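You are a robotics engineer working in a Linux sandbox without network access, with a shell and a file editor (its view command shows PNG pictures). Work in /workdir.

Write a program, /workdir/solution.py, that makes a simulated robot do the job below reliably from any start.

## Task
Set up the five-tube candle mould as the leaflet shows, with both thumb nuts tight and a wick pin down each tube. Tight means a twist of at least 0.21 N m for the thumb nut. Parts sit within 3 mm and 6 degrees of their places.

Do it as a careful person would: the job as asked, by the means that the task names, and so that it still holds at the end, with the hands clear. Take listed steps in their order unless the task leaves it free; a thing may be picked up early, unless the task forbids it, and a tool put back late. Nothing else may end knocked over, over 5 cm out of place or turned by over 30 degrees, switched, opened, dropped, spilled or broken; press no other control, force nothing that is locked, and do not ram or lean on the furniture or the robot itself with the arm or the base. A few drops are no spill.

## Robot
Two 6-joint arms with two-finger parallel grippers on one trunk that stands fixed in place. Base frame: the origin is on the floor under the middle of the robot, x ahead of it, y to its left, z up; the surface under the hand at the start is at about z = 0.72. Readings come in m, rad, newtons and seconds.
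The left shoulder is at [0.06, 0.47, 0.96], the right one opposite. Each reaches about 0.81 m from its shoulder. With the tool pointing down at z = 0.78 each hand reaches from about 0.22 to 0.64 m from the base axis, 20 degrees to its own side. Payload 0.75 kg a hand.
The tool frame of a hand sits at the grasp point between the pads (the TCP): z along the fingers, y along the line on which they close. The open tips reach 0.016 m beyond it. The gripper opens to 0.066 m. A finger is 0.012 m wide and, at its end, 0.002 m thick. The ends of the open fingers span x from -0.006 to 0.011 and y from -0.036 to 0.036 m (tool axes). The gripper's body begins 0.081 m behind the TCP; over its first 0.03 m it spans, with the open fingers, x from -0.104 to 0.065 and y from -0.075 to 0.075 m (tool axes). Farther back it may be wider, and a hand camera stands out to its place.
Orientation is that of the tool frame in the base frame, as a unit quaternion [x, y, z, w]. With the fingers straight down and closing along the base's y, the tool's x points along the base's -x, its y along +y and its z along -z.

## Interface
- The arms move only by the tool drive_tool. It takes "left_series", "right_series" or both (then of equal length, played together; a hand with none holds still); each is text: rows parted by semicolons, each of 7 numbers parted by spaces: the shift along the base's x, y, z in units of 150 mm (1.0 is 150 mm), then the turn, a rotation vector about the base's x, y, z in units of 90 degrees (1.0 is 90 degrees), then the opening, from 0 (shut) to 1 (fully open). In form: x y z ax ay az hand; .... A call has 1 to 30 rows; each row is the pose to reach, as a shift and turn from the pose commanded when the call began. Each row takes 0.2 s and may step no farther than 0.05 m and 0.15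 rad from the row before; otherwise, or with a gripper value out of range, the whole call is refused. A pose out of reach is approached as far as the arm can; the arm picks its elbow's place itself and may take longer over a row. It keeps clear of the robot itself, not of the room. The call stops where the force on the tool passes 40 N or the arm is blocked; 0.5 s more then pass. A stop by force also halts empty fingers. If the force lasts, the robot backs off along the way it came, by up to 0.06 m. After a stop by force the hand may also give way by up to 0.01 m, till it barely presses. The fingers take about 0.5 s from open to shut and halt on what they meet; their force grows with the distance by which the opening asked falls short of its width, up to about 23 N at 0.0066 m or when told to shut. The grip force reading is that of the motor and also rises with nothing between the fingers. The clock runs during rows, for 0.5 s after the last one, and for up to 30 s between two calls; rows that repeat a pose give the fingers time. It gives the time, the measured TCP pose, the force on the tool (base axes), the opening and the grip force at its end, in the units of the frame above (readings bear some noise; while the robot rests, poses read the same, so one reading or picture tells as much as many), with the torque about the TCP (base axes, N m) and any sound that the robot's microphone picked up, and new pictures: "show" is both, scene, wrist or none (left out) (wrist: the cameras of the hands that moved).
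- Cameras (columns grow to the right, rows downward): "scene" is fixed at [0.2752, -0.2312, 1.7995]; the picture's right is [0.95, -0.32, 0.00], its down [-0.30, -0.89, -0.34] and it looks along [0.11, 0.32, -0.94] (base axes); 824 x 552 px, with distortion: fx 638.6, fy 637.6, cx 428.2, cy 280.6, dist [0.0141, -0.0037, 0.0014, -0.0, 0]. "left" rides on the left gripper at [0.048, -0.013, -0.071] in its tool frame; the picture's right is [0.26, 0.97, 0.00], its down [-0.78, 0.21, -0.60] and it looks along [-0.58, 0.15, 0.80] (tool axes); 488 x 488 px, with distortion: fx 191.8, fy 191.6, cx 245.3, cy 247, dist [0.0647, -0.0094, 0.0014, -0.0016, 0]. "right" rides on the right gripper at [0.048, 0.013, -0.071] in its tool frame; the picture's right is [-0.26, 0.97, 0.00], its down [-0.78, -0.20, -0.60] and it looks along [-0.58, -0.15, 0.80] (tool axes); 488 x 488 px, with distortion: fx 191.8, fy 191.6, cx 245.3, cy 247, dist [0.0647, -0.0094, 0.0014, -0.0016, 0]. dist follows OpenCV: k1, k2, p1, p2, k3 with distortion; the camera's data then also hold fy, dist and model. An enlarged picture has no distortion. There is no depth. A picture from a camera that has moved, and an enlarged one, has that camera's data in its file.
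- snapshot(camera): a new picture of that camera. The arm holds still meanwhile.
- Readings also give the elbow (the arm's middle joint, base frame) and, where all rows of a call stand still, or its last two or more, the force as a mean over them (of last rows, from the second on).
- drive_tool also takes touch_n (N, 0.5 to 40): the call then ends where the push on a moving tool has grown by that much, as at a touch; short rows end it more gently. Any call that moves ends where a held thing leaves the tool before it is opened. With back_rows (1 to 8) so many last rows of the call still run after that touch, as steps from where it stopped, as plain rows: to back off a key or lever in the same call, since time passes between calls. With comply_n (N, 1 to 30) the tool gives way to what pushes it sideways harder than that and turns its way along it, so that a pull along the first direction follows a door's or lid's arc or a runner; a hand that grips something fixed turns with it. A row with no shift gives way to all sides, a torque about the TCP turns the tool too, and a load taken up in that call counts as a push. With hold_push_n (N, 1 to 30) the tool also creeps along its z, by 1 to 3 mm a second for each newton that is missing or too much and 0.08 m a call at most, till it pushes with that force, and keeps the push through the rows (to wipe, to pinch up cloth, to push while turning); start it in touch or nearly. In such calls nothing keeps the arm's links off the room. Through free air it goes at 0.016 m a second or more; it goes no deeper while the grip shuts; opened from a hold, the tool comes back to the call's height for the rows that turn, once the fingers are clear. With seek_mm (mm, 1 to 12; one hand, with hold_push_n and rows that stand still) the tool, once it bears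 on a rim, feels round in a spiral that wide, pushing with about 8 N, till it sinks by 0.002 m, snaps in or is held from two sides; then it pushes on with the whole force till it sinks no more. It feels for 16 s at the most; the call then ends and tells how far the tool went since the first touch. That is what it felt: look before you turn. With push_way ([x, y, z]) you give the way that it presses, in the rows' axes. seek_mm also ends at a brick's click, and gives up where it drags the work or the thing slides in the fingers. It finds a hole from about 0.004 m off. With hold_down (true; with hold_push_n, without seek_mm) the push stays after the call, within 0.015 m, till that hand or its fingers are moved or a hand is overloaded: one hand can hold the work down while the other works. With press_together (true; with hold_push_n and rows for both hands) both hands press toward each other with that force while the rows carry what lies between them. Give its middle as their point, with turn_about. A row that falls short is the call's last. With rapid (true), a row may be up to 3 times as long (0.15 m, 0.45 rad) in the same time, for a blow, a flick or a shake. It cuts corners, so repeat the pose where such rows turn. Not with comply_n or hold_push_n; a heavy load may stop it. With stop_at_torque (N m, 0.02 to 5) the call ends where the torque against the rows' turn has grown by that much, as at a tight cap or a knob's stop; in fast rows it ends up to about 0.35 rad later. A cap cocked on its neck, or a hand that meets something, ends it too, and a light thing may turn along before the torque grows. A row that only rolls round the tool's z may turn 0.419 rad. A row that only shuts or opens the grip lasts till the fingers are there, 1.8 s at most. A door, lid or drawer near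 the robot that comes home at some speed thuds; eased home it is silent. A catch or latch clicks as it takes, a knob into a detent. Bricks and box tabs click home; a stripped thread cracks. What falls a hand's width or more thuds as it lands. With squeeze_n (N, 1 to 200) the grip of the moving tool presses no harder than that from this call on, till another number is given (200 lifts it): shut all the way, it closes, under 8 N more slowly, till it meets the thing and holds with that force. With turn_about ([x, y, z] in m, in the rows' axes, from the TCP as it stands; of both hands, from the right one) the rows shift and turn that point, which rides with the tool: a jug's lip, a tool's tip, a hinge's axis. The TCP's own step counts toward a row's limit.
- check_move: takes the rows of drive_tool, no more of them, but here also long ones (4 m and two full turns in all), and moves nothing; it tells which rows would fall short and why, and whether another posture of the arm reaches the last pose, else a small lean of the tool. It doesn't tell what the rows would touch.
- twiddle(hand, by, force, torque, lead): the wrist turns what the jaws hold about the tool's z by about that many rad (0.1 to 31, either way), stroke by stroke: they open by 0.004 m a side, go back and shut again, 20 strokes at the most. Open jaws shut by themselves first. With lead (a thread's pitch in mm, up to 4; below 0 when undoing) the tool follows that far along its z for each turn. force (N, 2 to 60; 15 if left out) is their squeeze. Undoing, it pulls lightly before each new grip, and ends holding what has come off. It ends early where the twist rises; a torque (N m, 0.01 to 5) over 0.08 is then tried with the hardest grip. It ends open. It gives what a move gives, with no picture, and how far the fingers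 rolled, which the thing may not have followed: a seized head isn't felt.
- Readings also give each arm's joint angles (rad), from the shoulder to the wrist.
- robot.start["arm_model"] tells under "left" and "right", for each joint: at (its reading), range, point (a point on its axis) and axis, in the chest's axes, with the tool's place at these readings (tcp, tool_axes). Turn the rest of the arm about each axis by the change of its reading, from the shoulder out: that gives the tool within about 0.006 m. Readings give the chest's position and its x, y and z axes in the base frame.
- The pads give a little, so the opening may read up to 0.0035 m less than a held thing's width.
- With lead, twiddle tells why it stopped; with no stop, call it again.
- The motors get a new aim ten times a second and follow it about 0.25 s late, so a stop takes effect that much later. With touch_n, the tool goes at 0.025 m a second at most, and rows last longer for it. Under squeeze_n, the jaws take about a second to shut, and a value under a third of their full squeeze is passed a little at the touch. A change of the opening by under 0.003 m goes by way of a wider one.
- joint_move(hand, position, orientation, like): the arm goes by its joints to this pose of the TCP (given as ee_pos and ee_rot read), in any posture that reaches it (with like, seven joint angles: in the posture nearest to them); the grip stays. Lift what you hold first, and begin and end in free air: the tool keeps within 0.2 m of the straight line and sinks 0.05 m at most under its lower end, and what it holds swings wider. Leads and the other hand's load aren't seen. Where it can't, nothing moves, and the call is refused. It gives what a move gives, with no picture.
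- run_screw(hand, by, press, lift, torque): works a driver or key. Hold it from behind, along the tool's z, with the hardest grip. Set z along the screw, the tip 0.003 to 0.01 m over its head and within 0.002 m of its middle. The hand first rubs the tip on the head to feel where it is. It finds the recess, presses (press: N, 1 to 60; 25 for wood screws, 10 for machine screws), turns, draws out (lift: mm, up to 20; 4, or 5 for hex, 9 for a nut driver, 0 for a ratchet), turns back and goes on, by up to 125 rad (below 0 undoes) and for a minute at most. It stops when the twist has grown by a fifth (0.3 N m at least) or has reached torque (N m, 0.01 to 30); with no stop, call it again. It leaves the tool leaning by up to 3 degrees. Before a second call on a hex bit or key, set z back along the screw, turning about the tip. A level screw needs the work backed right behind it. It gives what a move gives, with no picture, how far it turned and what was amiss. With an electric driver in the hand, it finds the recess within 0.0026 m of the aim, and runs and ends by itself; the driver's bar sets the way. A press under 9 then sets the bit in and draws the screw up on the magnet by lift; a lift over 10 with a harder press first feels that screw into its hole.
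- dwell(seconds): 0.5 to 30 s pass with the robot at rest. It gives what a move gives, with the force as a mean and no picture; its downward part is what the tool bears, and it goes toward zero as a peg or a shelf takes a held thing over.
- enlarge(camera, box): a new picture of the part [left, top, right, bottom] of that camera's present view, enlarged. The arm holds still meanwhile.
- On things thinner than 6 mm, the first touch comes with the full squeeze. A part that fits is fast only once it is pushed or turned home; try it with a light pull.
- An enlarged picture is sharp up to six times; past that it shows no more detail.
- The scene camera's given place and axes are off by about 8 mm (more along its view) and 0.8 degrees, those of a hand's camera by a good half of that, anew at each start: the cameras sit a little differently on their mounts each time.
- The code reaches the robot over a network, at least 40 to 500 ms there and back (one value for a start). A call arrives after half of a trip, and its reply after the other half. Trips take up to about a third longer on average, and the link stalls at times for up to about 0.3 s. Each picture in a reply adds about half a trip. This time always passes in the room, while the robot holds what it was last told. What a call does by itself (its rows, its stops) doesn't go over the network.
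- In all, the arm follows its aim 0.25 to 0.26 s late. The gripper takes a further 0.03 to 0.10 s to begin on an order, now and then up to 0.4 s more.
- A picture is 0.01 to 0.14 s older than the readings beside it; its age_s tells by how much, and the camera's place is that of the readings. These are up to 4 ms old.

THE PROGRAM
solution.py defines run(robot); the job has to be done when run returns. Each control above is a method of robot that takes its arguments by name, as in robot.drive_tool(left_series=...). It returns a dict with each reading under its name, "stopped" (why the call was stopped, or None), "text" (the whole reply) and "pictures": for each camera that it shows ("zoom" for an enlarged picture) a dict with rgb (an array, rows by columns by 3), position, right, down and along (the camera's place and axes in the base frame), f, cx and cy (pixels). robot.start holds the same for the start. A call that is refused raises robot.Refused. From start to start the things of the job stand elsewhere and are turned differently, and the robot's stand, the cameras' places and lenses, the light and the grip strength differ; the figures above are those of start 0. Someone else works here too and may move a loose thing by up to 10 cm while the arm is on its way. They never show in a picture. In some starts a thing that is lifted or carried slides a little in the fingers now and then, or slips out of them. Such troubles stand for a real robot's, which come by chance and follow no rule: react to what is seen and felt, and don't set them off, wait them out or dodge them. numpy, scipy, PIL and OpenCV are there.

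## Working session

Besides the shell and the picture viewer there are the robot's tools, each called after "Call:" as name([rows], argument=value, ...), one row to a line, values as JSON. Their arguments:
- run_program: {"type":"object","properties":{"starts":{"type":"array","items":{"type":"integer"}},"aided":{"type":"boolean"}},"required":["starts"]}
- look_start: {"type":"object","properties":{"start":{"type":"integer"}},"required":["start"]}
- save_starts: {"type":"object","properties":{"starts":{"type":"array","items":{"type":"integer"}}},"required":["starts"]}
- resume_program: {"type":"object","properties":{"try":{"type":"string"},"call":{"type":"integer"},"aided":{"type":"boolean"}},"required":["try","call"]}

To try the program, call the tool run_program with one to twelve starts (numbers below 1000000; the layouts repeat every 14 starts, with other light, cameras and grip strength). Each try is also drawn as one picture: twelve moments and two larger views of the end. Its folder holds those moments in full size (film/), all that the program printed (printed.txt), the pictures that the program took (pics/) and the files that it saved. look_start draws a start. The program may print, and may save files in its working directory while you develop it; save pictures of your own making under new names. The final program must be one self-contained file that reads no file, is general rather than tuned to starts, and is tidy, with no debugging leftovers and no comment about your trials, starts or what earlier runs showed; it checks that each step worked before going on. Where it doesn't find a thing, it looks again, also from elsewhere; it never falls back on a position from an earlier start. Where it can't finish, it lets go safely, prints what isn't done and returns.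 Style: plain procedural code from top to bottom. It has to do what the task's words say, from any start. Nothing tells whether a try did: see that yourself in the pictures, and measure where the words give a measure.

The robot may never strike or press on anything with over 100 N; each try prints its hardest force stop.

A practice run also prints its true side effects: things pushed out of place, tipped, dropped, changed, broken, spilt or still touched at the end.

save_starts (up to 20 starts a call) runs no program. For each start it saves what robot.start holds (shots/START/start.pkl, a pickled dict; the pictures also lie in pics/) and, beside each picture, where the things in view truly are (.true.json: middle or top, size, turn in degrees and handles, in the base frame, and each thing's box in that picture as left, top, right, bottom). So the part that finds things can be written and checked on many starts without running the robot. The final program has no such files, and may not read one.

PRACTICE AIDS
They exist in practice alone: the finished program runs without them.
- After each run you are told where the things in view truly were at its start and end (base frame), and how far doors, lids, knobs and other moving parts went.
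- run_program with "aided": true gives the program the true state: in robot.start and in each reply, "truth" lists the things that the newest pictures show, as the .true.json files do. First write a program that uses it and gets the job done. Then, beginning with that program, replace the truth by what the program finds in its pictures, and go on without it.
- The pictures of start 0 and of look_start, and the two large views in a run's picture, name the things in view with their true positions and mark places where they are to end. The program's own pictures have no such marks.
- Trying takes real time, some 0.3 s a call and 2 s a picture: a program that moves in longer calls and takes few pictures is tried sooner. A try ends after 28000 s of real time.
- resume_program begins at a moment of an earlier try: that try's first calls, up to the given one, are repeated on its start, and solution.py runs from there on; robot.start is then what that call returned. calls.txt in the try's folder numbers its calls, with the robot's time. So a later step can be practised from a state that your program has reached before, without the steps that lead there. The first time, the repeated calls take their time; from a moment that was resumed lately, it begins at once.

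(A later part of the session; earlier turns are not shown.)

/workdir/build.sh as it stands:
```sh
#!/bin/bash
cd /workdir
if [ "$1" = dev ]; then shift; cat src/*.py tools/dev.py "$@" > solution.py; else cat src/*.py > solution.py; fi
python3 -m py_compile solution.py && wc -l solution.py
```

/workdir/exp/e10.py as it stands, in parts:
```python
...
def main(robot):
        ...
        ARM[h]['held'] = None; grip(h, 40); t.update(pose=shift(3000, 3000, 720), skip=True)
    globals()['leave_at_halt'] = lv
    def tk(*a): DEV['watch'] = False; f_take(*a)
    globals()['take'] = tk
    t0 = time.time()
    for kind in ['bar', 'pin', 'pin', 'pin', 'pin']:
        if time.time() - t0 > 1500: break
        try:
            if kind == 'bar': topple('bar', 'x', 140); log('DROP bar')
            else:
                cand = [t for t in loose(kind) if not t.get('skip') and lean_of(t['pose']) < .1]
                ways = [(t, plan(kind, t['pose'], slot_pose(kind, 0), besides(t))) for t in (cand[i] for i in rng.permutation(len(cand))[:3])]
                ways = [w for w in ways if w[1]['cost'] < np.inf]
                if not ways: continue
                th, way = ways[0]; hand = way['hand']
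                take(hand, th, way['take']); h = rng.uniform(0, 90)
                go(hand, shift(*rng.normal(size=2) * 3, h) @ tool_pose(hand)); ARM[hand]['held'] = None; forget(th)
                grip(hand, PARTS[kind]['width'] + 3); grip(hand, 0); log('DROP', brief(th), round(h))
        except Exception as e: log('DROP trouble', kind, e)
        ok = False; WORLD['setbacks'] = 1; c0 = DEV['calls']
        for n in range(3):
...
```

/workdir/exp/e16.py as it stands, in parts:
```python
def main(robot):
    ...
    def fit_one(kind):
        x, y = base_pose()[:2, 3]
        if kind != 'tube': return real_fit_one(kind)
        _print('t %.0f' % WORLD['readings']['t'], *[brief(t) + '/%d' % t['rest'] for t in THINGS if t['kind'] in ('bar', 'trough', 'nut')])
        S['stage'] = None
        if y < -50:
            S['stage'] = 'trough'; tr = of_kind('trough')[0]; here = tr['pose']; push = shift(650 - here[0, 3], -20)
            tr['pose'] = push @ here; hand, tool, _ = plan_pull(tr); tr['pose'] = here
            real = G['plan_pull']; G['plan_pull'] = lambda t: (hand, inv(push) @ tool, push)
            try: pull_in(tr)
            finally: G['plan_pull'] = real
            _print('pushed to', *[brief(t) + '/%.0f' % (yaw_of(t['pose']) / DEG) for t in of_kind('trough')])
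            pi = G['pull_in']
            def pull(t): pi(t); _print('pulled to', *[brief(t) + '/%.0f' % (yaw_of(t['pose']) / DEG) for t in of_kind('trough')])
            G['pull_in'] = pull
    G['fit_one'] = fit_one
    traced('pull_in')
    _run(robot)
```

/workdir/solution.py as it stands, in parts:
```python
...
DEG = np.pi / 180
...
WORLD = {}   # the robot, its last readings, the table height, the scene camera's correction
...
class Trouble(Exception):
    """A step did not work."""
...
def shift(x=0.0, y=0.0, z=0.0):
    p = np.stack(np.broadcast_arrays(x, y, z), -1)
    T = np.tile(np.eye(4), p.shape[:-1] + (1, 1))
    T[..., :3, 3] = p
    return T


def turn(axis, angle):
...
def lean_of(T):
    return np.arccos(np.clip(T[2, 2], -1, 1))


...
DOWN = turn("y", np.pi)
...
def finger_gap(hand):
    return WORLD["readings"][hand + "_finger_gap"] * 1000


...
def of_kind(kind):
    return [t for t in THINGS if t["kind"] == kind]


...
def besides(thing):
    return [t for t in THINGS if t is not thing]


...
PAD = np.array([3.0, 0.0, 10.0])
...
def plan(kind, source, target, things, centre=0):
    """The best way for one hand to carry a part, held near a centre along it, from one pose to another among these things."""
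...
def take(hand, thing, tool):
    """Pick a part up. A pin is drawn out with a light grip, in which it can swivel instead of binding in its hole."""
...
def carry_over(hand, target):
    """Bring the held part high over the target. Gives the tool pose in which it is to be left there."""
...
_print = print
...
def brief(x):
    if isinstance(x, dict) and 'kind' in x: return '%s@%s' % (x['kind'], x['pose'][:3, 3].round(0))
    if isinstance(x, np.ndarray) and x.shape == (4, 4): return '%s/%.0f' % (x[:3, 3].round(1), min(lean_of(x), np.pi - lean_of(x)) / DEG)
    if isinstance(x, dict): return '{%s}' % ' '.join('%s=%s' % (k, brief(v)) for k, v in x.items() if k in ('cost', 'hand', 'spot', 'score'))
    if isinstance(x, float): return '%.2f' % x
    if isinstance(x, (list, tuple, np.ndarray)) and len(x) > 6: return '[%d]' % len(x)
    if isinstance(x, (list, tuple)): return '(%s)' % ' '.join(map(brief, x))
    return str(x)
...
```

```bash
cd /workdir && cat src/80_handle.py
```

```text
# ---------------------------------------------------------------- taking and setting parts

def sight(hand, thing, doubt):
    """Fit a thing to a fresh picture of the hand's camera."""
    pic = look_at(hand, points_of(thing["kind"], thing["pose"]), 28)
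    return fit([pic], SHAPES[thing["kind"]], thing["pose"], doubt, besides(thing))


def resight(hand, thing, doubt):
    """Measure a thing again; one that isn't there any more is forgotten."""
    found = sight(hand, thing, doubt)
    if found["score"] < least_score(thing) - 0.08 or found["count"] < 25:
        refute(thing)
    thing["pose"] = found["pose"]
    return found


def sight_mould(hand, near):
    """Measure where the mould stands, as this hand sees it."""
    form, pose, held = mould_shape(), base_pose(), ARM[hand]["held"]
    if held:
        held["pose"] = tool_pose(hand) @ held["in_hand"]
    points = apply(pose, form["edges"][:, :3])
    pic = look_at(hand, points[norm(points[:, :2] - near[:2, 3], axis=1) < 130], 10)
    found = fit([pic], form, pose, spread(2, 2, 0.7, 0.15, 0.15, 0.6), loose())
    if found["score"] < 0.35:
        raise Trouble("the mould is not where it was")
    set_base(upright(found["pose"] @ inv(pose) @ near) @ inv(upright(near)) @ pose)


def rolled_flat(hand):
    """How the bar may lie in the fingers if they took it aslant and it has rolled flat against them."""
    in_hand = ARM[hand]["held"]["in_hand"]
    plate = shift(*apply(in_hand, 18 * UP) * [1, 0, 1]) @ turn("y", np.arctan2(-in_hand[2, 0], in_hand[0, 0]))
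    rolls = np.array([0, 180]) + 90 * (finger_gap(hand) < 12)
    return [T for T in plate @ turn("x", rolls * DEG) @ shift(z=-18) if lean_of(inv(in_hand) @ T) < 135 * DEG]


def sight_held(hand):
    """Measure how the part lies in the fingers, in which it may have slid up or down."""
    thing = ARM[hand]["held"]
    pic = look_at(hand, points_of(thing["kind"], tool_pose(hand) @ thing["in_hand"]), 25)
    for widen, draws, slides in ((1, 24, (0, -5, -10, 5)), (16, 120, (0,))):
        poses = [shift(z=z) @ pic["tool"] @ thing["in_hand"] for z in slides]
        poses += [pic["tool"] @ T for T in rolled_flat(hand) if thing["kind"] == "bar"]
        doubts = [widen * spread(1.5, 0.4, 1.5, 1, 3, 1, inv(T) @ pic["tool"] @ shift(*PAD)) for T in poses]
        fits = [fit([pic], SHAPES[thing["kind"]], T, doubt, besides(thing), draws) for T, doubt in zip(poses, doubts)]
        found = max(fits, key=lambda f: f["score"] + 0.03 * (f is fits[0]))
        if found["score"] > 0.36:
            thing.update(pose=found["pose"], in_hand=inv(pic["tool"]) @ found["pose"])
            return
    raise Trouble("the %s can't be made out in the fingers" % thing["kind"])


def shut_on(hand, thing, hold, squeeze=200):
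    """Shut the fingers on a point of a part, and check by their opening that they have it."""
    in_hand, width = inv(tool_pose(hand)) @ thing["pose"], PARTS[thing["kind"]]["width"]
    if not any(EMPTY_GAP < grip(hand, 0, squeeze_n=squeeze) < width + 2.5 for _ in range(2)):
        grip(hand, width + TAKE_ROOM)
        raise Trouble("the fingers have missed the %s" % thing["kind"])
    thing.update(slot=None, in_hand=shift(y=-apply(in_hand, hold)[1]) @ in_hand)
    ARM[hand]["held"] = thing


def close_in(hand, thing, tool, squeeze):
    """Come down on a part, looking for it again twice, and grip it. Gives the tool's pose."""
    kind, way = thing["kind"], way_out(tool)
    grasp, hold = inv(thing["pose"]) @ tool, apply(inv(thing["pose"]) @ tool, PAD)
    for across in (4, 1.5):
        pose = resight(hand, thing, rest_doubt(thing, across, 1))["pose"]
        tool = pose @ grasp if COUNT[kind] == 1 or thing["rest"] else shift(*apply(pose, hold) - apply(tool, PAD)) @ tool
        if across > 2:
            go(hand, shift(*way * (22 + (kind == "tube") * 10)) @ tool)
    line_up(hand, tool, [PAD], 0, 1.0, way)
    shut_on(hand, thing, hold, squeeze)
    thing.update(home=thing["pose"], taken_at=tool)
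    return tool


def reach_for(hand, tool, gap):
    """Bring an empty hand high over a tool pose, with the fingers so far open and the other hand out of the way."""
    park(HANDS[hand == "left"])
    rise(hand)
    ARM[hand]["gap"] = gap
    travel(hand, tool)


def seize(hand, thing, tool, squeeze=200):
    reach_for(hand, tool, PARTS[thing["kind"]]["width"] + TAKE_ROOM)
    go(hand, shift(*22 * way_out(tool) + (28 + (thing["kind"] == "tube") * 10) * UP) @ tool)
    return close_in(hand, thing, tool, squeeze)


def on_mould(kind, pose):
    return (np.abs(points_of(kind, inv(base_pose()) @ pose)[:, :2]) < [140, 35]).all(1).any()


def pin_depth(pose):
    """How deep a pin stands in the mould or in its block."""
    return PARTS["pin"]["depth"] if on_mould("pin", pose) else 42


def take(hand, thing, tool):
    """Pick a part up. A pin is drawn out with a light grip, in which it can swivel instead of binding in its hole."""
    if thing["kind"] == "pin" and not thing["rest"]:
        tool = seize(hand, thing, tool, min(3.5 + WORLD["setbacks"], 7))
        try:
            for above in range(15, pin_depth(thing["pose"]) + 25, 20):
                go(hand, shift(z=above) @ tool, 8)
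        finally:
            grip(hand, 0, squeeze_n=200)
    else:
        go(hand, shift(z=25) @ seize(hand, thing, tool), 8)
    sight_held(hand)


def carry_over(hand, target):
    """Bring the held part high over the target. Gives the tool pose in which it is to be left there."""
    thing = ARM[hand]["held"]
    planned, before = leave_pose(hand, target), thing["in_hand"]
    if planned is None:
        raise Trouble("the %s hand can't set the %s down there" % (hand, thing["kind"]))
    travel(hand, planned)
    sight_held(hand)
    if lean_of(inv(before) @ thing["in_hand"]) > 20 * DEG and leave_pose(hand, target) is None:
        raise Trouble("the %s has turned in the fingers" % thing["kind"])
    return planned


def tool_for(hand, target, planned):
    """The tool pose nearest to the planned one that holds the part upright at the target."""
    thing = ARM[hand]["held"]
    yaw = yaw_of(inv(target) @ planned @ thing["in_hand"])
    if COUNT[thing["kind"]] == 1:
        yaw = np.pi * round(yaw / np.pi)
    return target @ turn("z", yaw) @ inv(thing["in_hand"])


def let_go(hand):
    """Take the push off, open the fingers a little and draw them up."""
    thing, arm = ARM[hand]["held"], ARM[hand]
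    tool = tool_pose(hand)
    thing["pose"], arm["held"] = tool @ thing["in_hand"], None
    go(hand, shift(z=2) @ tool)
    grip(hand, PARTS[thing["kind"]]["width"] + LEAVE_ROOM)
    if abs(tool[2, 1]) > 0.1:
        tool = shift(*18 * way_out(tool)) @ tool
        go(hand, tool, 8)
    go(hand, shift(z=35) @ tool, 8)


def lead_ends(kind):
    """The points of a part that enter the mould first."""
    return np.array([(x, 0, 0) for x in (POSTS if COUNT[kind] == 1 else [0])])


def lead_points(thing):
    return apply(thing["in_hand"], lead_ends(thing["kind"]))


def lay_down(hand, goal):
    go(hand, shift(z=12) @ goal)
    lower(hand, goal, [PAD])
    let_go(hand)


def set_down(hand, spot):
    """Stand the held part on the table."""
    lay_down(hand, tool_for(hand, spot, carry_over(hand, spot)))


def put_down(hand):
    """Empty the hand: a pin goes back into its hole, another part onto free table, and a fallen one to where it lay.

    A part that has turned in the fingers is laid on its side if it can't be stood up.
    """
    thing = ARM[hand]["held"]
    if thing["rest"] or thing["kind"] != "pin":
        spots = [] if thing["rest"] else free_spots(thing, {hand, nearest_hand(base_pose())}, 20) + [thing["home"]]
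        for way, (rest, _, _) in enumerate(RESTS[thing["kind"]]):
            for pose in (spot @ spin @ rest for spot in spots for spin in turn("z", np.arange(1 + bool(way)) * np.pi)):
                if leave_pose(hand, shift(z=5 * bool(way)) @ pose) is not None:
                    set_down(hand, shift(z=5 * bool(way)) @ pose)
                    return thing.update(rest=way, pose=pose) if way else None
        travel(hand, thing["taken_at"])
        lay_down(hand, thing["taken_at"])
        return forget(thing) if spots else None
    depth = pin_depth(thing["home"])
    hole = shift(*apply(thing["home"], depth * UP) - depth * UP)
    goal = tool_for(hand, hole, carry_over(hand, hole))
    go(hand, shift(z=depth + 22) @ goal)
    sight_held(hand)
    goal = tool_for(hand, hole, goal)
    line_up(hand, goal, lead_points(thing), depth + 2.5, 0.5)
    if lower_pin(hand, goal, depth) > depth - 30 and not thing.get("jammed"):
        raise Trouble("the pin does not go back into its hole")
    let_go(hand)


def sight_seat(hand, slot, planned):
    """Measure the mould from just over the seat, or from beside it where the load or the hand's lean hides it."""
    kind = ARM[hand]["held"]["kind"]
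    entry = shift(z=PARTS[kind]["depth"]) @ aim_for(kind, slot)
    over = shift(z=22) @ tool_for(hand, entry, planned)
    steps = []
    if COUNT[kind] == 1:
        eye = (inv(base_pose()) @ over @ ARM[hand]["mount"])[1, 3]
        near, far = min(2.5 * abs(eye) - 110, 0), 110 + 2.5 * abs(eye)
        steps = [np.sign(eye) * step * base_pose()[:2, 1] for step in (near, 0.7 * near, far, 0.4 * near)]
    elif kind == "pin" and lean_of(over @ DOWN) > 30 * DEG:
        steps = [-60 * over[:2, 2]]
    views = [shift(*step) @ over for step in steps if joint_room(hand, inverse(hand, shift(*step) @ over)) > 0.02]
    go(hand, (views + [over])[0], 20)
    sight_mould(hand, entry)
    if views:
        go(hand, over, 20)


def aim_for(kind, slot):
    """Where a part has to be let go: in its seat, or a nut at the start of its thread."""
    return shift(z=THREAD * (kind == "nut")) @ slot_pose(kind, slot)


def off_seat(kind, slot, pose):
    """How far a part, at the height where it is held, is from where it belongs."""
    return apply(inv(slot_pose(kind, slot)) @ pose, PARTS[kind]["hold"] * UP) - PARTS[kind]["hold"] * UP


def sits_true(kind, slot, pose):
    off = off_seat(kind, slot, pose)
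    return norm(off[:2]) < 3 and -5 < off[2] < 2.5 and lean_of(pose) < 4 * DEG


def check_seat(hand, thing, slot):
    """Look at a part that was let go, and may have tipped or dropped since; it counts as set in only where it sits true."""
    kind, others = thing["kind"], besides(thing)
    pic = look_at(hand, [points_of(kind, thing["pose"]), points_of(kind, slot_pose(kind, slot))], 28)
    found = fit([pic], SHAPES[kind], thing["pose"], spread(1, 1, 1.5, 0.7, 0.7, 0.5), others)
    if found["score"] < 0.5 or not sits_true(kind, slot, found["pose"]):
        with suppress(Trouble):
            sight_mould(hand, thing["pose"])
        tipped = fit([pic], SHAPES[kind], thing["pose"], spread(2, 2, 3, 7, 7, 7), others)
        found = max(found, tipped, seat_fit(pic, kind, slot, others), key=lambda f: f["score"])
    thing["pose"] = found["pose"]
    if found["score"] < 0.36 or not sits_true(kind, slot, found["pose"]):
        raise Trouble("the %s does not sit in its place" % kind)
    thing.update(slot=slot, seat=shift(slot, 0, PARTS[kind]["seat"]), pose=slot_pose(kind, slot))


def straight_down(hand, seat, depth):
    """The tool's goal for a part that has entered its way: upright under where it enters, at the height of its seat."""
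    in_hand = ARM[hand]["held"]["in_hand"]
    pose = tool_pose(hand) @ in_hand
    mouth = upright(pose @ shift(z=seat + depth - pose[2, 3]))
    return shift(z=seat - mouth[2, 3]) @ mouth @ inv(in_hand)


def straighten(hand, seat, depth):
    """Look at a part that has entered its way and turn it upright. Gives the goal, and how high its highest lead point is."""
    thing = ARM[hand]["held"]
    with suppress(Trouble):
        sight_held(hand)
    goal = straight_down(hand, seat, depth)
    height = apply(tool_pose(hand), lead_points(thing))[:, 2].max() - seat
    if lean_of(tool_pose(hand) @ thing["in_hand"]) > 1.2 * DEG:
        go(hand, shift(z=height) @ goal, 3)
    return goal, height


def enter(hand, goal, depth, stir, by):
    """Ease a part so many mm into its way, stirring it at the mouth. Gives the height reached."""
    points = lead_points(ARM[hand]["held"])
    if stir:
        lower(hand, goal, points, depth - 2)
        wiggle(hand, points, stir)
    return lower(hand, goal, points, depth - by)


def lower_on_posts(hand, goal, depth, stir):
    """Lower the trough or the bar over the posts. Gives the height reached.

    It first goes in a little and is looked at, as it tips in the fingers where one end only has entered.
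    """
    thing = ARM[hand]["held"]
    seat = (goal @ thing["in_hand"])[2, 3]
    enter(hand, goal, depth, stir, 7)
    goal, height = straighten(hand, seat, depth)
    return lower(hand, goal, lead_points(thing), guided=True) if height < depth - 3 else height


def lower_pin(hand, goal, depth, stir=0.0):
    """Lower a pin into its hole, with fresh tries where its tip lands short of the end. Gives the height reached.

    Held far above the hole it is apt to jam there, so once its tip is in it goes most of the way in one move.
    A pin that was slow to enter may only have turned in the fingers, and is looked at first.
    One that jams all the same pushes its head out from between the pads.
    """
    thing, began = ARM[hand]["held"], WORLD["readings"]["t"]
    seat = (goal @ thing["in_hand"])[2, 3]
    height = enter(hand, goal, depth, stir, 5)
    if height <= depth - 5 and WORLD["readings"]["t"] > began + 7:
        enter(hand, goal, depth, 0, 9)
        height = straighten(hand, seat, depth)[1]
    if height > depth - 5:
        return height
    goal = straight_down(hand, seat, depth)
    take_bearings(hand)
    thing["jammed"] = bool(slide(hand, shift(z=28) @ goal, 16)) or finger_gap(hand) < PARTS["pin"]["width"] - 5
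    if thing["jammed"]:
        return height
    for tries_left in (2, 1, 0):
        height = lower(hand, goal, lead_points(thing), guided=True)
        if height < NEAR_HOME or not tries_left:
            return height
        go(hand, shift(z=height + 20) @ goal, 8)
        goal, height = straighten(hand, seat, depth)


def set_in(hand, slot):
    """Put the held part into its seat in the mould; once it is well in, or has jammed, it is not pulled out again.

    A tube gets a single try, since it may have tipped its seal.
    """
    thing = ARM[hand]["held"]
    kind, depth = thing["kind"], PARTS[thing["kind"]]["depth"]
    planned = carry_over(hand, slot_pose(kind, slot))
    for stir in (0,) if kind == "tube" else (0, 1.5, 2.5):
        sight_seat(hand, slot, planned)
        sight_held(hand)
        goal = tool_for(hand, aim_for(kind, slot), planned)
        line_up(hand, goal, lead_points(thing), depth + 2.5, PARTS[kind]["play"])
        if kind == "pin":
            height = lower_pin(hand, goal, depth, stir)
        elif COUNT[kind] == 1:
            height = lower_on_posts(hand, goal, depth, stir)
        else:
            height = lower(hand, goal, lead_points(thing))
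        if thing.get("jammed") or height < (depth - 3 if COUNT[kind] == 1 else max(depth - 46, NEAR_HOME)):
            let_go(hand)
            return screw_down(thing, slot) if kind == "nut" else check_seat(hand, thing, slot)
        go(hand, shift(z=depth + (34 if COUNT[kind] == 1 else 18) - height) @ tool_pose(hand), 8)
    raise Trouble("the %s does not go in" % kind)


def push_home(thing, slot):
    """Take a fresh hold of a part that has stuck on its way in, a long one near its low end, and ease it down or off."""
    kind, depth, target = thing["kind"], PARTS[thing["kind"]]["depth"], slot_pose(thing["kind"], slot)
    low_end = np.clip(-2000 * thing["pose"][2, 0], -80, 80) * (COUNT[kind] == 1)
    way = plan(kind, thing["pose"], target, besides(thing), low_end)
    if way["cost"] == np.inf:
        raise Trouble("no hand gets at the %s" % kind)
    hand = way["hand"]
    seize(hand, thing, way["take"])
    goal, height = straighten(hand, target[2, 3], depth)
    if height > depth - 2:
        go(hand, shift(z=height + 24) @ goal, 4)
        return set_in(hand, slot)
    lower(hand, goal, lead_points(thing), guided=True)
    let_go(hand)
    check_seat(hand, thing, slot)


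def drag_out(nut):
    """Draw a nut that no hand gets at into the open, with a pin as a hook, and put the pin back."""
    pin, way, (start, end) = plan_drag(nut)
    hand = way["hand"]
    take(hand, pin, way["take"])
    travel(hand, start)
    go(hand, shift(z=35) @ start)
    sight_held(hand)
    if norm(lead_points(pin) - PAD) > PARTS["pin"]["hold"] + 7:
        raise Trouble("the pin has slid in the fingers")
    hook = tool_for(hand, shift(z=4) @ upright(nut["pose"]), start)
    line_up(hand, hook, lead_points(pin), 14, 1.0)
    go(hand, hook, 4)
    pull = (end - hook)[:2, 3]
    go(hand, shift(*pull) @ hook, 5)
    nut["pose"] = shift(*pull) @ nut["pose"]
    go(hand, shift(*pull, 25) @ hook, 8)
    sight_held(hand)
    put_down(hand)
    survey()


def pull_in(trough):
    """Draw a trough that no hand can lift over the table, with a finger hooked behind its wall."""
    hand, tool, pull = plan_pull(trough)
    hook, way = inv(trough["pose"]) @ tool, way_out(tool)
    reach_for(hand, tool, ASTRIDE)
    for above, across in ((28, 4), (0, 1.5)):
        go(hand, shift(*22 * way + above * UP) @ tool)
        tool = resight(hand, trough, rest_doubt(trough, across, 1))["pose"] @ hook
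    line_up(hand, tool, [PAD], 0, 1.5, way)
    for part in (0.25, 0.5, 0.75, 1):
        go(hand, shift(*part * pull[:3, 3]) @ tool, 5)
    go(hand, shift(*25 * way) @ pull @ tool, 8)
    trough["pose"] = pull @ trough["pose"]
    survey()


def look_alikes(thing):
    """Poses, leaning or lying on something, in which a fallen part would look the same from where it was found."""
    kind, pose = thing["kind"], thing["pose"]
    head = apply(pose, PARTS[kind]["hold"] * UP)
    ray = thing["eye"] - head
    axis = np.cross(ray, bed_of(thing)[:3, 0])
    poses = [shift(*head + ray * lift / ray[2]) @ to_pose(np.r_[0, 0, 0, axis / norm(axis) * pitch * DEG]) @ shift(*-head) @ pose
             for lift in (0, 22, 45) for pitch in (0, -14, 14, -28, 28, -42, 42)]
    return [pose] + [T for T in poses[1:] if -12 < points_of(kind, T)[:, 2].min() - WORLD["table"] < 50]


def locate(thing):
    """Measure a fallen part from two more sides."""
    kind, poses, middle = thing["kind"], look_alikes(thing), middle_of(thing["kind"], thing["pose"])
    hand, across = nearest_hand(shift(*middle)), bed_of(thing)[:3, 1]
    doubts, scores = [rest_doubt(thing, 5, 3, 7)] * len(poses), np.ones(len(poses))
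    for side in (-70, 70):
        hover(hand, middle + side * across)
        pic = look_at(hand, [points_of(kind, T) for T in poses], 20)
        for i, pose in enumerate(poses):
            found = fit([pic], SHAPES[kind], pose, doubts[i], besides(thing))
            poses[i], doubts[i] = found["pose"], inv(inv(doubts[i]) + found["info"] / 4) + spread(1, 1, 1, 0.3, 0.3, 0.3)
            scores[i] = min(scores[i], found["score"] * (found["count"] > 24) - 0.06 * (i > 0))
    if scores.max() < least_score(thing) - 0.08:
        refute(thing)
    thing["pose"] = poses[scores.argmax()]


def take_over(hand, thing, grasp):
    """Grip a part that the other hand holds out, looking at it twice on the way."""
    hold = apply(grasp, PAD)
    for back, across in ((50, 4), (24, 1.5)):
        go(hand, thing["pose"] @ grasp @ shift(z=-back), 15)
        found = sight(hand, thing, spread(across, across, across, 1.5, 1.5, 1.5, shift(*hold)))
        if found["score"] < 0.36:
            raise Trouble("the %s can't be made out in the other hand" % thing["kind"])
        thing["pose"] = found["pose"]
    for back in (18, 0, 0, 0, 0):
        if norm(apply(tool_pose(hand), PAD) - apply(thing["pose"], hold)) > 1.5:
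            go(hand, thing["pose"] @ grasp @ shift(z=-back), 6)
    shut_on(hand, thing, hold)


def pass_over(thing, way):
    """Hand a part that was picked up fallen to the other hand, which takes it from its top."""
    giver, taker, gap = way["giver"], way["hand"], PARTS[thing["kind"]]["width"] + TAKE_ROOM
    park(giver)
    ARM[taker]["gap"] = gap
    travel(taker, stand_off(taker, way["meeting"] @ way["taken"] @ shift(z=-50)))
    travel(giver, stand_off(giver, way["meeting"] @ way["given"]))
    try:
        go(giver, way["meeting"] @ way["given"], 15)
        sight_held(giver)
        take_over(taker, thing, way["taken"])
        ARM[giver]["held"] = None
        thing.update(rest=0, home=way["spot"], taken_at=way["leave"])
        grip(giver, gap)
    finally:
        empty, grasp = (giver, way["given"]) if ARM[taker]["held"] else (taker, way["taken"])
        clear = way["meeting"] @ grasp @ shift(z=-50)
        go(empty, clear, 10)
        go(empty, stand_off(empty, clear))
        park(empty)
    sight_held(taker)


def swing(hand, grasp, angle, rise, pace, **options):
    """Turn the hand about the axis of the nut that it has, or would have, in this grasp."""
    take_bearings(hand)
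    way = eased(abs(angle) / pace)
    tools = tool_pose(hand) @ inv(grasp) @ turn("z", way * angle) @ shift(z=way * rise) @ grasp
    return drive(hand, inverse(hand, tools), **options)


def screw_down(thing, slot):
    """Run a nut that stands on its post down the thread, till one fresh grip after another meets the full twist.

    Where the pads slip on it before that, the twist asked is lowered to little more than what makes it tight.
    """
    hand, grasp, start, end = plan_strokes(slot)
    park(HANDS[hand == "left"])
    rise(hand)
    ARM[hand]["gap"] = PARTS["nut"]["width"] + TAKE_ROOM
    height = np.clip((thing["pose"] - slot_pose("nut", slot))[2, 3], 0, THREAD)
    to_turn, stops, slips = THREAD / PITCH * 2 * np.pi, 0, min(WORLD["setbacks"], 1)
    travel(hand, slot_pose("nut", slot) @ turn("z", start) @ grasp)
    while to_turn > -45:
        go(hand, shift(z=height + 14) @ slot_pose("nut", slot) @ turn("z", start) @ grasp, 8)
        sight_mould(hand, slot_pose("nut", slot))
        thing["pose"] = shift(z=height) @ slot_pose("nut", slot)
        found = sight(hand, thing, spread(0.5, 0.5, 2, 0.7, 0.7, 10))
        if found["score"] < 0.36:
            raise Trouble("the nut is not on its post")
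        height = (found["pose"] - slot_pose("nut", slot))[2, 3]
        if stops > 2 and height < 4:
            yaw = yaw_of(inv(base_pose()) @ found["pose"])
            return thing.update(slot=slot, seat=shift(slot, 0, PARTS["nut"]["seat"]) @ turn("z", yaw), pose=found["pose"])
        if stops > 5:
            raise Trouble("the nut binds on its thread")
        tool = shift(z=0.85 * height) @ slot_pose("nut", slot) @ turn("z", start) @ grasp
        line_up(hand, tool, [PAD], 0, 0.7)
        angle, pace = (0.9, 0.06) if stops or slips else (1.9, 0.07) if height < 2 else (np.inf, 0.11)
        angle = min(angle, start - end)
        advance = PITCH * angle / (2 * np.pi)
        if grip(hand, 0, squeeze_n=200) > 22 and norm((tool_pose(hand) - tool)[:3, 3]) < 4.5:
            go(hand, shift(z=-1.5) @ tool_pose(hand))
            asked = TIGHT * (1.35 if to_turn > -18 and slips < 2 else 1.05)
            stopped = swing(hand, grasp, -angle, -advance, pace, stop_at_torque=asked)
            twist, slid_off = WORLD["readings"][hand + "_moment"][2] - WRIST_FRICTION, finger_gap(hand) < 22
            if stopped and not slid_off or twist > asked:
                stops += 1
            elif slid_off or twist > 0.5 * TIGHT:
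                stops, slips = stops + 0.3, slips + 1
            else:
                stops, slips = max(stops - 0.5, 0), max(slips - 0.5, 0)
            height, to_turn = height - advance, to_turn - angle
        else:
            to_turn -= 0.5
        grip(hand, PARTS["nut"]["width"] + TAKE_ROOM)
        turned = start - yaw_of(inv(base_pose()) @ tool_pose(hand) @ inv(grasp))
        swing(hand, grasp, (turned + 0.5) % (2 * np.pi) - 0.5, 14, 0.13)
    raise Trouble("the nut does not get tight")
```

```bash
cd /workdir && cat src/90_run.py; cat tools/dev.py
```

```text
# ---------------------------------------------------------------- the job

def has_entered(thing, slot):
    """Whether a part is on its way into its seat; of a long one, one end is enough."""
    kind, ends = thing["kind"], lead_ends(thing["kind"])
    off = inv(aim_for(kind, slot)) @ thing["pose"]
    return lean_of(off) < (30 if COUNT[kind] == 1 else 8) * DEG and any(
        norm(end[:2] - ends[:, :2], axis=1).min() < 4 and -12 < end[2] < PARTS[kind]["depth"] - 2 for end in apply(off, ends))


def leave_at_halt(thing, way):
    if way["slot"] is None:
        return set_down(way["hand"], way["spot"])
    next_slot = open_slots(thing["kind"])[-1]
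    set_in(way["hand"], way["slot"])
    if way["slot"] != next_slot:
        thing["slot"] = None


def move_to_halt(thing, way):
    take(way["hand"], thing, way["take"])
    leave_at_halt(thing, way)


def stand_up(thing):
    """Set a fallen part upright again; the passing is planned anew once it is known how it lies in the fingers."""
    locate(thing)
    way = plan_pass(thing, fallen_grasps(thing))
    if way["cost"] == np.inf:
        forget(thing)
    else:
        take(way["giver"], thing, thing["pose"] @ way["given"])
        way = plan_pass(thing, [(way["giver"], inv(thing["in_hand"]), 0)])
    if way["cost"] == np.inf:
        raise Trouble("the hands can't stand the fallen %s up" % thing["kind"])
    pass_over(thing, way)
    leave_at_halt(thing, way)


def make_room(thing):
    """Deal with a part that no hand can bring to its place."""
    look_closer(thing["pose"][:3, 3])
    blocking = in_the_way(thing)
    for other in blocking:
        if other["kind"] != "pin":
            halt = plan_halt(other, slot_pose(other["kind"], open_slots(other["kind"])[-1]))
            if halt["cost"] < np.inf:
                return move_to_halt(other, halt)
    kind = thing["kind"]
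    if kind in ("nut", "trough") and plan(kind, thing["pose"], thing["pose"], besides(thing))["cost"] == np.inf:
        return drag_out(thing) if kind == "nut" else pull_in(thing)
    raise Trouble("no hand can bring the %s to its place" % kind)


def fit_one(kind):
    """Bring one more part of this kind into the mould, or at least nearer to it."""
    things = sorted((t for t in loose(kind) if not t["rest"]), key=lambda t: -t["pose"][1, 3])
    things = [t for t in things if on_mould(kind, t["pose"])] or things
    if not things:
        raise Trouble("no %s is in sight" % kind)
    slots = open_slots(kind)[::-1]
    for slot in slots:
        if kind not in ("seal", "pin") and has_entered(things[0], slot):
            return screw_down(things[0], slot) if kind == "nut" else push_home(things[0], slot)
    pairs = [(t, slots[0]) for t in things] if kind == "pin" else zip(things, slots)
    ways = [(plan(kind, t["pose"], slot_pose(kind, slot), besides(t)), t, slot) for t, slot in pairs]
    for way, thing, slot in sorted(ways, key=lambda w: w[0]["cost"]):
        if way["cost"] > (25 if kind == "pin" else 10):
            halt = plan_halt(thing, slot_pose(kind, slot))
            if halt["cost"] + 3 < way["cost"]:
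                return move_to_halt(thing, halt)
        if way["cost"] < np.inf:
            take(way["hand"], thing, way["take"])
            return set_in(way["hand"], slot)
    make_room(things[0])


def lay_ready():
    """Move the trough, the bar and the nuts clear while the hands can still get at them past the mould."""
    later = [{"kind": "tube", "pose": slot_pose("tube", slot)} for slot in SOCKETS]
    for thing in loose("trough") + loose("bar") + loose("nut"):
        kind = thing["kind"]
        target = thing["pose"] if kind == "nut" else slot_pose(kind, 0)
        cost = plan(kind, thing["pose"], target, besides(thing) + later)["cost"]
        if cost > (25 if kind == "nut" else 10):
            halt = plan_halt(thing, slot_pose(kind, open_slots(kind)[0]), later)
            if halt["cost"] < cost:
                move_to_halt(thing, halt)
        if kind != "nut":
            later.append({"kind": kind, "pose": target})


def parts_to_fit():
    return [kind for kind in PARTS for _ in range(COUNT[kind] - len(of_kind(kind)) + len(loose(kind)))]


def next_step():
    kind = parts_to_fit()[0]
    if not THINGS:
        calibrate()
    if WORLD.get("surveyed for") != kind:
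        survey()
        WORLD["surveyed for"] = kind
    for hand in HANDS:
        held = ARM[hand]["held"]
        if held and held["kind"] == kind == "pin" and not held["rest"] and WORLD["setbacks"] % 2:
            for slot in open_slots(kind)[::-1]:
                if leave_pose(hand, slot_pose(kind, slot)) is not None:
                    return leave_at_halt(held, {"hand": hand, "slot": slot})
        if held:
            put_down(hand)
            if missing():
                survey()
    if parts_to_fit()[0] != kind:
        return
    if WORLD["setbacks"] % 3 != 2 or all(t["rest"] for t in loose(kind)):
        for thing in loose():
            if thing["rest"] and (thing["kind"] != "pin" or kind == "pin"):
                stand_up(thing)
    if kind == "tube" and len(open_slots(kind)) == COUNT[kind]:
        lay_ready()
    if open_slots(kind):
        fit_one(kind)


def run(robot):
    set_up(robot)
    setbacks = (Trouble, robot.Refused, ValueError, cv2.error)
    steps_in_vain, fewest = 0, len(parts_to_fit())
    while parts_to_fit() and steps_in_vain < 12 and not any(thing.get("jammed") for thing in loose()):
        try:
            next_step()
        except setbacks as trouble:
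            print("Setback:", trouble)
            WORLD["setbacks"] += 1
            WORLD["surveyed for"] = None
        steps_in_vain += 1
        if len(parts_to_fit()) < fewest:
            steps_in_vain, WORLD["setbacks"], fewest = 0, 0, len(parts_to_fit())
    for clear in (put_down, put_down, park):
        for hand in HANDS:
            try:
                if ARM[hand]["held"] or clear is park:
                    clear(hand)
            except setbacks as trouble:
                print("Setback:", trouble)
    print("Not done; still to be fitted: " + ", ".join(parts_to_fit()) if parts_to_fit() else "The mould is set up.")


# ================================================================ DEV ONLY
import time, pickle, traceback, os
np.set_printoptions(precision=2, suppress=True, linewidth=220)
cv2.setNumThreads(1)
DEV = dict(n=0, calls=0, log=None, last=None, depth=0)
_print = print
def log(*a):
    DEV['log'].write('%4d %6.1f ' % (DEV['calls'], WORLD.get('readings', {}).get('t', 0)) + '  ' * DEV['depth'] + ' '.join(str(x) for x in a) + '\n'); DEV['log'].flush()
def print(*a):
    log('PRINT', *a); _print(*(str(x)[:100] for x in a))
def v6(T): return to_vector(T) * [1, 1, 1, 57.3, 57.3, 57.3]
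def brief(x):
    if isinstance(x, dict) and 'kind' in x: return '%s@%s' % (x['kind'], x['pose'][:3, 3].round(0))
    if isinstance(x, np.ndarray) and x.shape == (4, 4): return '%s/%.0f' % (x[:3, 3].round(1), min(lean_of(x), np.pi - lean_of(x)) / DEG)
    if isinstance(x, dict): return '{%s}' % ' '.join('%s=%s' % (k, brief(v)) for k, v in x.items() if k in ('cost', 'hand', 'spot', 'score'))
    if isinstance(x, float): return '%.2f' % x
    if isinstance(x, (list, tuple, np.ndarray)) and len(x) > 6: return '[%d]' % len(x)
    if isinstance(x, (list, tuple)): return '(%s)' % ' '.join(map(brief, x))
    return str(x)
def traced(name):
    f = globals().get(name)
    if f is None: return
    def g(*a, **k):
        log('>' + name, *map(brief, a)); DEV['depth'] += 1
        try: r = f(*a, **k)
        finally: DEV['depth'] -= 1
        if r is not None: log('<' + name, brief(r))
        return r
    globals()[name] = g
_call = call
def call(control, **k):
    r = _call(control, **k); DEV['calls'] += 1
    if control == 'snapshot' and r.get('truth'): DEV['truth'] = r['truth']
    if control in ('drive_tool', 'twiddle', 'dwell'):
        h = k.get('hand') or ('left' if 'left_series' in k else 'right' if 'right_series' in k else DEV.get('h', 'left')); DEV['h'] = h
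        A, T = aimed_pose(h), tool_pose(h)
        snd = [l for l in r['text'].replace('. ', '\n').split('\n') if any(w in l.lower() for w in ('sound', 'click', 'thud', 'crack', 'heard'))]
        log('  .', control[:2], h[0], T[:3, 3].round(1), 'e', (T - A)[:3, 3].round(1), v6(T @ inv(A))[3:].round(1), 'F', np.array(r[h + '_contact_force']).round(0), 'Mz', r[h + '_moment'][2], 'g %.1f' % finger_gap(h), 'f %.0f' % r[h + '_finger_force'], r['stopped'] or '', *snd)
    return r
_fit = fit
def fit(pics, form, prior, cov, others=(), draws=24):
    r = _fit(pics, form, prior, cov, others, draws); pic = pics[0]
    if pic['rgb'].shape[1] < 900 and r['count'] > 11:
        DEV['n'] += 1; z = 1.5
        im = cv2.resize(pic['rgb'][..., ::-1], None, fx=z, fy=z, interpolation=cv2.INTER_CUBIC)
        for u in project(pic, apply(r['pose'], visible_edges(pic, form, r['pose'], others)[:, :3])):
            cv2.circle(im, tuple(int(v) for v in np.round(((u + .5) * z - .5) * 16)), 12, (0, 255, 255), -1, cv2.LINE_AA, 4)
        cv2.putText(im, '%d %.2f' % (DEV['n'], r['score']), (4, 26), 0, .9, (255, 0, 255), 2)
        cv2.imwrite('f%03d.jpg' % DEV['n'], im, [1, 85])
        pickle.dump(dict(pic={k: v for k, v in pic.items() if k != 'smooth'}, form=form, prior=prior, cov=cov, others=list(others), draws=draws, result=r), DEV['fits'])
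        log('  fit f%03d score %.2f n %d d' % (DEV['n'], r['score'], r['count']), v6(inv(prior) @ r['pose']).round(1))
    return r
for _n in 'calibrate survey take set_in set_down sight_seat line_up lower let_go sight_held sight_mould plan_halt screw_down lay_ready park check_seat push_home plan_strokes put_down look_closer drag_out make_room in_the_way find_mould stand_up plan_pass locate take_over pass_over lower_on_posts lower_pin straighten'.split(): traced(_n)
_fit_one = fit_one
def fit_one(*a):
    pickle.dump(dict(ARM=ARM, THINGS=THINGS, WORLD={k: v for k, v in WORLD.items() if k not in ('robot', 'readings', 'overview')}), open('state%04d.pkl' % DEV['calls'], 'wb'))
    log('STEP', *a)
    return _fit_one(*a)
_take_stock = take_stock
def take_stock(pic, *a):
    before = {id(t) for t in THINGS}; keep = list(THINGS); _take_stock(pic, *a)
    log('STOCK gone', *[brief(t) for t in keep if id(t) not in map(id, THINGS)], 'new', *[brief(t) + '/%.0f' % (lean_of(t['pose']) / DEG) for t in THINGS if id(t) not in before and len(before) > 1], 'missing', missing())
    if pic['rgb'].shape[1] > 900:
        cv2.imwrite('o%04d.jpg' % DEV['calls'], pic['rgb'][..., ::-1], [1, 92])
        pickle.dump(({k: v for k, v in pic.items() if k != 'smooth'}, keep, WORLD['table']), open('o%04d.pkl' % DEV['calls'], 'wb'))
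        log('SET', *['%s%.2f/%d' % (t['kind'][:2], f['score'], f['count']) for t in THINGS if t['slot'] is not None for f in [_fit([pic], SHAPES[t['kind']], t['pose'], spread(1, 1, .5, .3, .3, 8 if t['kind'] == 'nut' else .3), besides(t), 6)]])
_run = run
def run(robot):
    DEV.update(log=open('log.txt', 'w'), fits=open('fits.pkl', 'wb'), n=0, calls=0, depth=0); t0 = time.time()
    try: globals().get('main', _run)(robot)
    except Exception: log(traceback.format_exc()); _print(traceback.format_exc()[-400:])
    for h in HANDS: log('CAL', h, ARM[h]['offset'] / DEG, v6(ARM[h]['remount']))
    for t in THINGS: log('THING', t['kind'], t['slot'], v6(t['pose']).round(1), v6(t['seat']).round(1) if t['slot'] is not None else '')
    call('snapshot', camera='scene')
    for u in DEV.get('truth', ()): log('TRUE', u['name'], u.get('centre'), u.get('yaw'), u.get('tilt'))
    _print('real %.0f cpu %.0f sim %.0f' % (time.time() - t0, time.process_time(), WORLD['readings']['t'])); DEV['fits'].close()
def restore(robot, run, n):
    st = pickle.load(open('/workdir/runs/%s/state%04d.pkl' % (run, n), 'rb'))
    ARM.update(st['ARM']); THINGS[:] = st['THINGS']; WORLD.update(st['WORLD']); WORLD.update(robot=robot, readings=dict(robot.start))
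    if 'lenses' not in st: st['lenses'] = {c: robot.snapshot(camera=c)['pictures'][c] for c in ('scene', 'left', 'right')}; DEV['calls'] += 3
    robot.start['pictures'] = st['lenses']
    for h in HANDS: take_bearings(h)
def load_fit(run, n):
    f = open('/workdir/runs/%s/fits.pkl' % run, 'rb')
    for i in range(n): d = pickle.load(f)
    return d
```

```bash
cd /workdir && ./build.sh && cp solution.py v/solution_047_pre.py && python3 - <<'E'
s = open('exp/e16.py').read()
s = s.replace("        if kind != 'tube': return real_fit_one(kind)\n",
"""        if kind == 'bar':
            S['stage'] = None
            return _print('bar upright again t %.0f' % WORLD['readings']['t'], *[brief(t) + '/%d' % t['rest'] for t in of_kind('bar')])
        if kind != 'tube': return real_fit_one(kind)
""")
s = s.replace("            G['pull_in'] = pull\n",
"""            G['pull_in'] = pull
        else:
            S['stage'] = 'bar'; bar = of_kind('bar')[0]; real = G['grasps']
            for R in (44, 40, 36):
                def forced(kind, centre=0):
                    x, tilt, roll = np.array([(x, t, r) for x in range(-80, 81, 20) for t in range(-21, 22, 7) for r in (-R, R)], float).T
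                    return shift(x, 0, 17 + np.abs(tilt) / 30) @ turn('x', roll * DEG) @ turn('y', tilt * DEG) @ DOWN @ shift(*-PAD), (x / 18) ** 2 + (tilt / 20) ** 2
                G['grasps'] = forced
                try: way = plan('bar', bar['pose'], bar['pose'], besides(bar))
                finally: G['grasps'] = real
                if way['cost'] < np.inf: break
            _print('forced', R, brief(way))
            take(way['hand'], bar, way['take'])
            _print('held lean %.0f gap %.1f' % (lean_of(bar['pose']) / DEG, finger_gap(way['hand'])))
            carry_over(way['hand'], bar['home'])
            raise Trouble('test')
""")
open('exp/e17.py', 'w').write(s)
E
./build.sh dev exp/e17.py
```

```text
2314 solution.py
2441 solution.py
```

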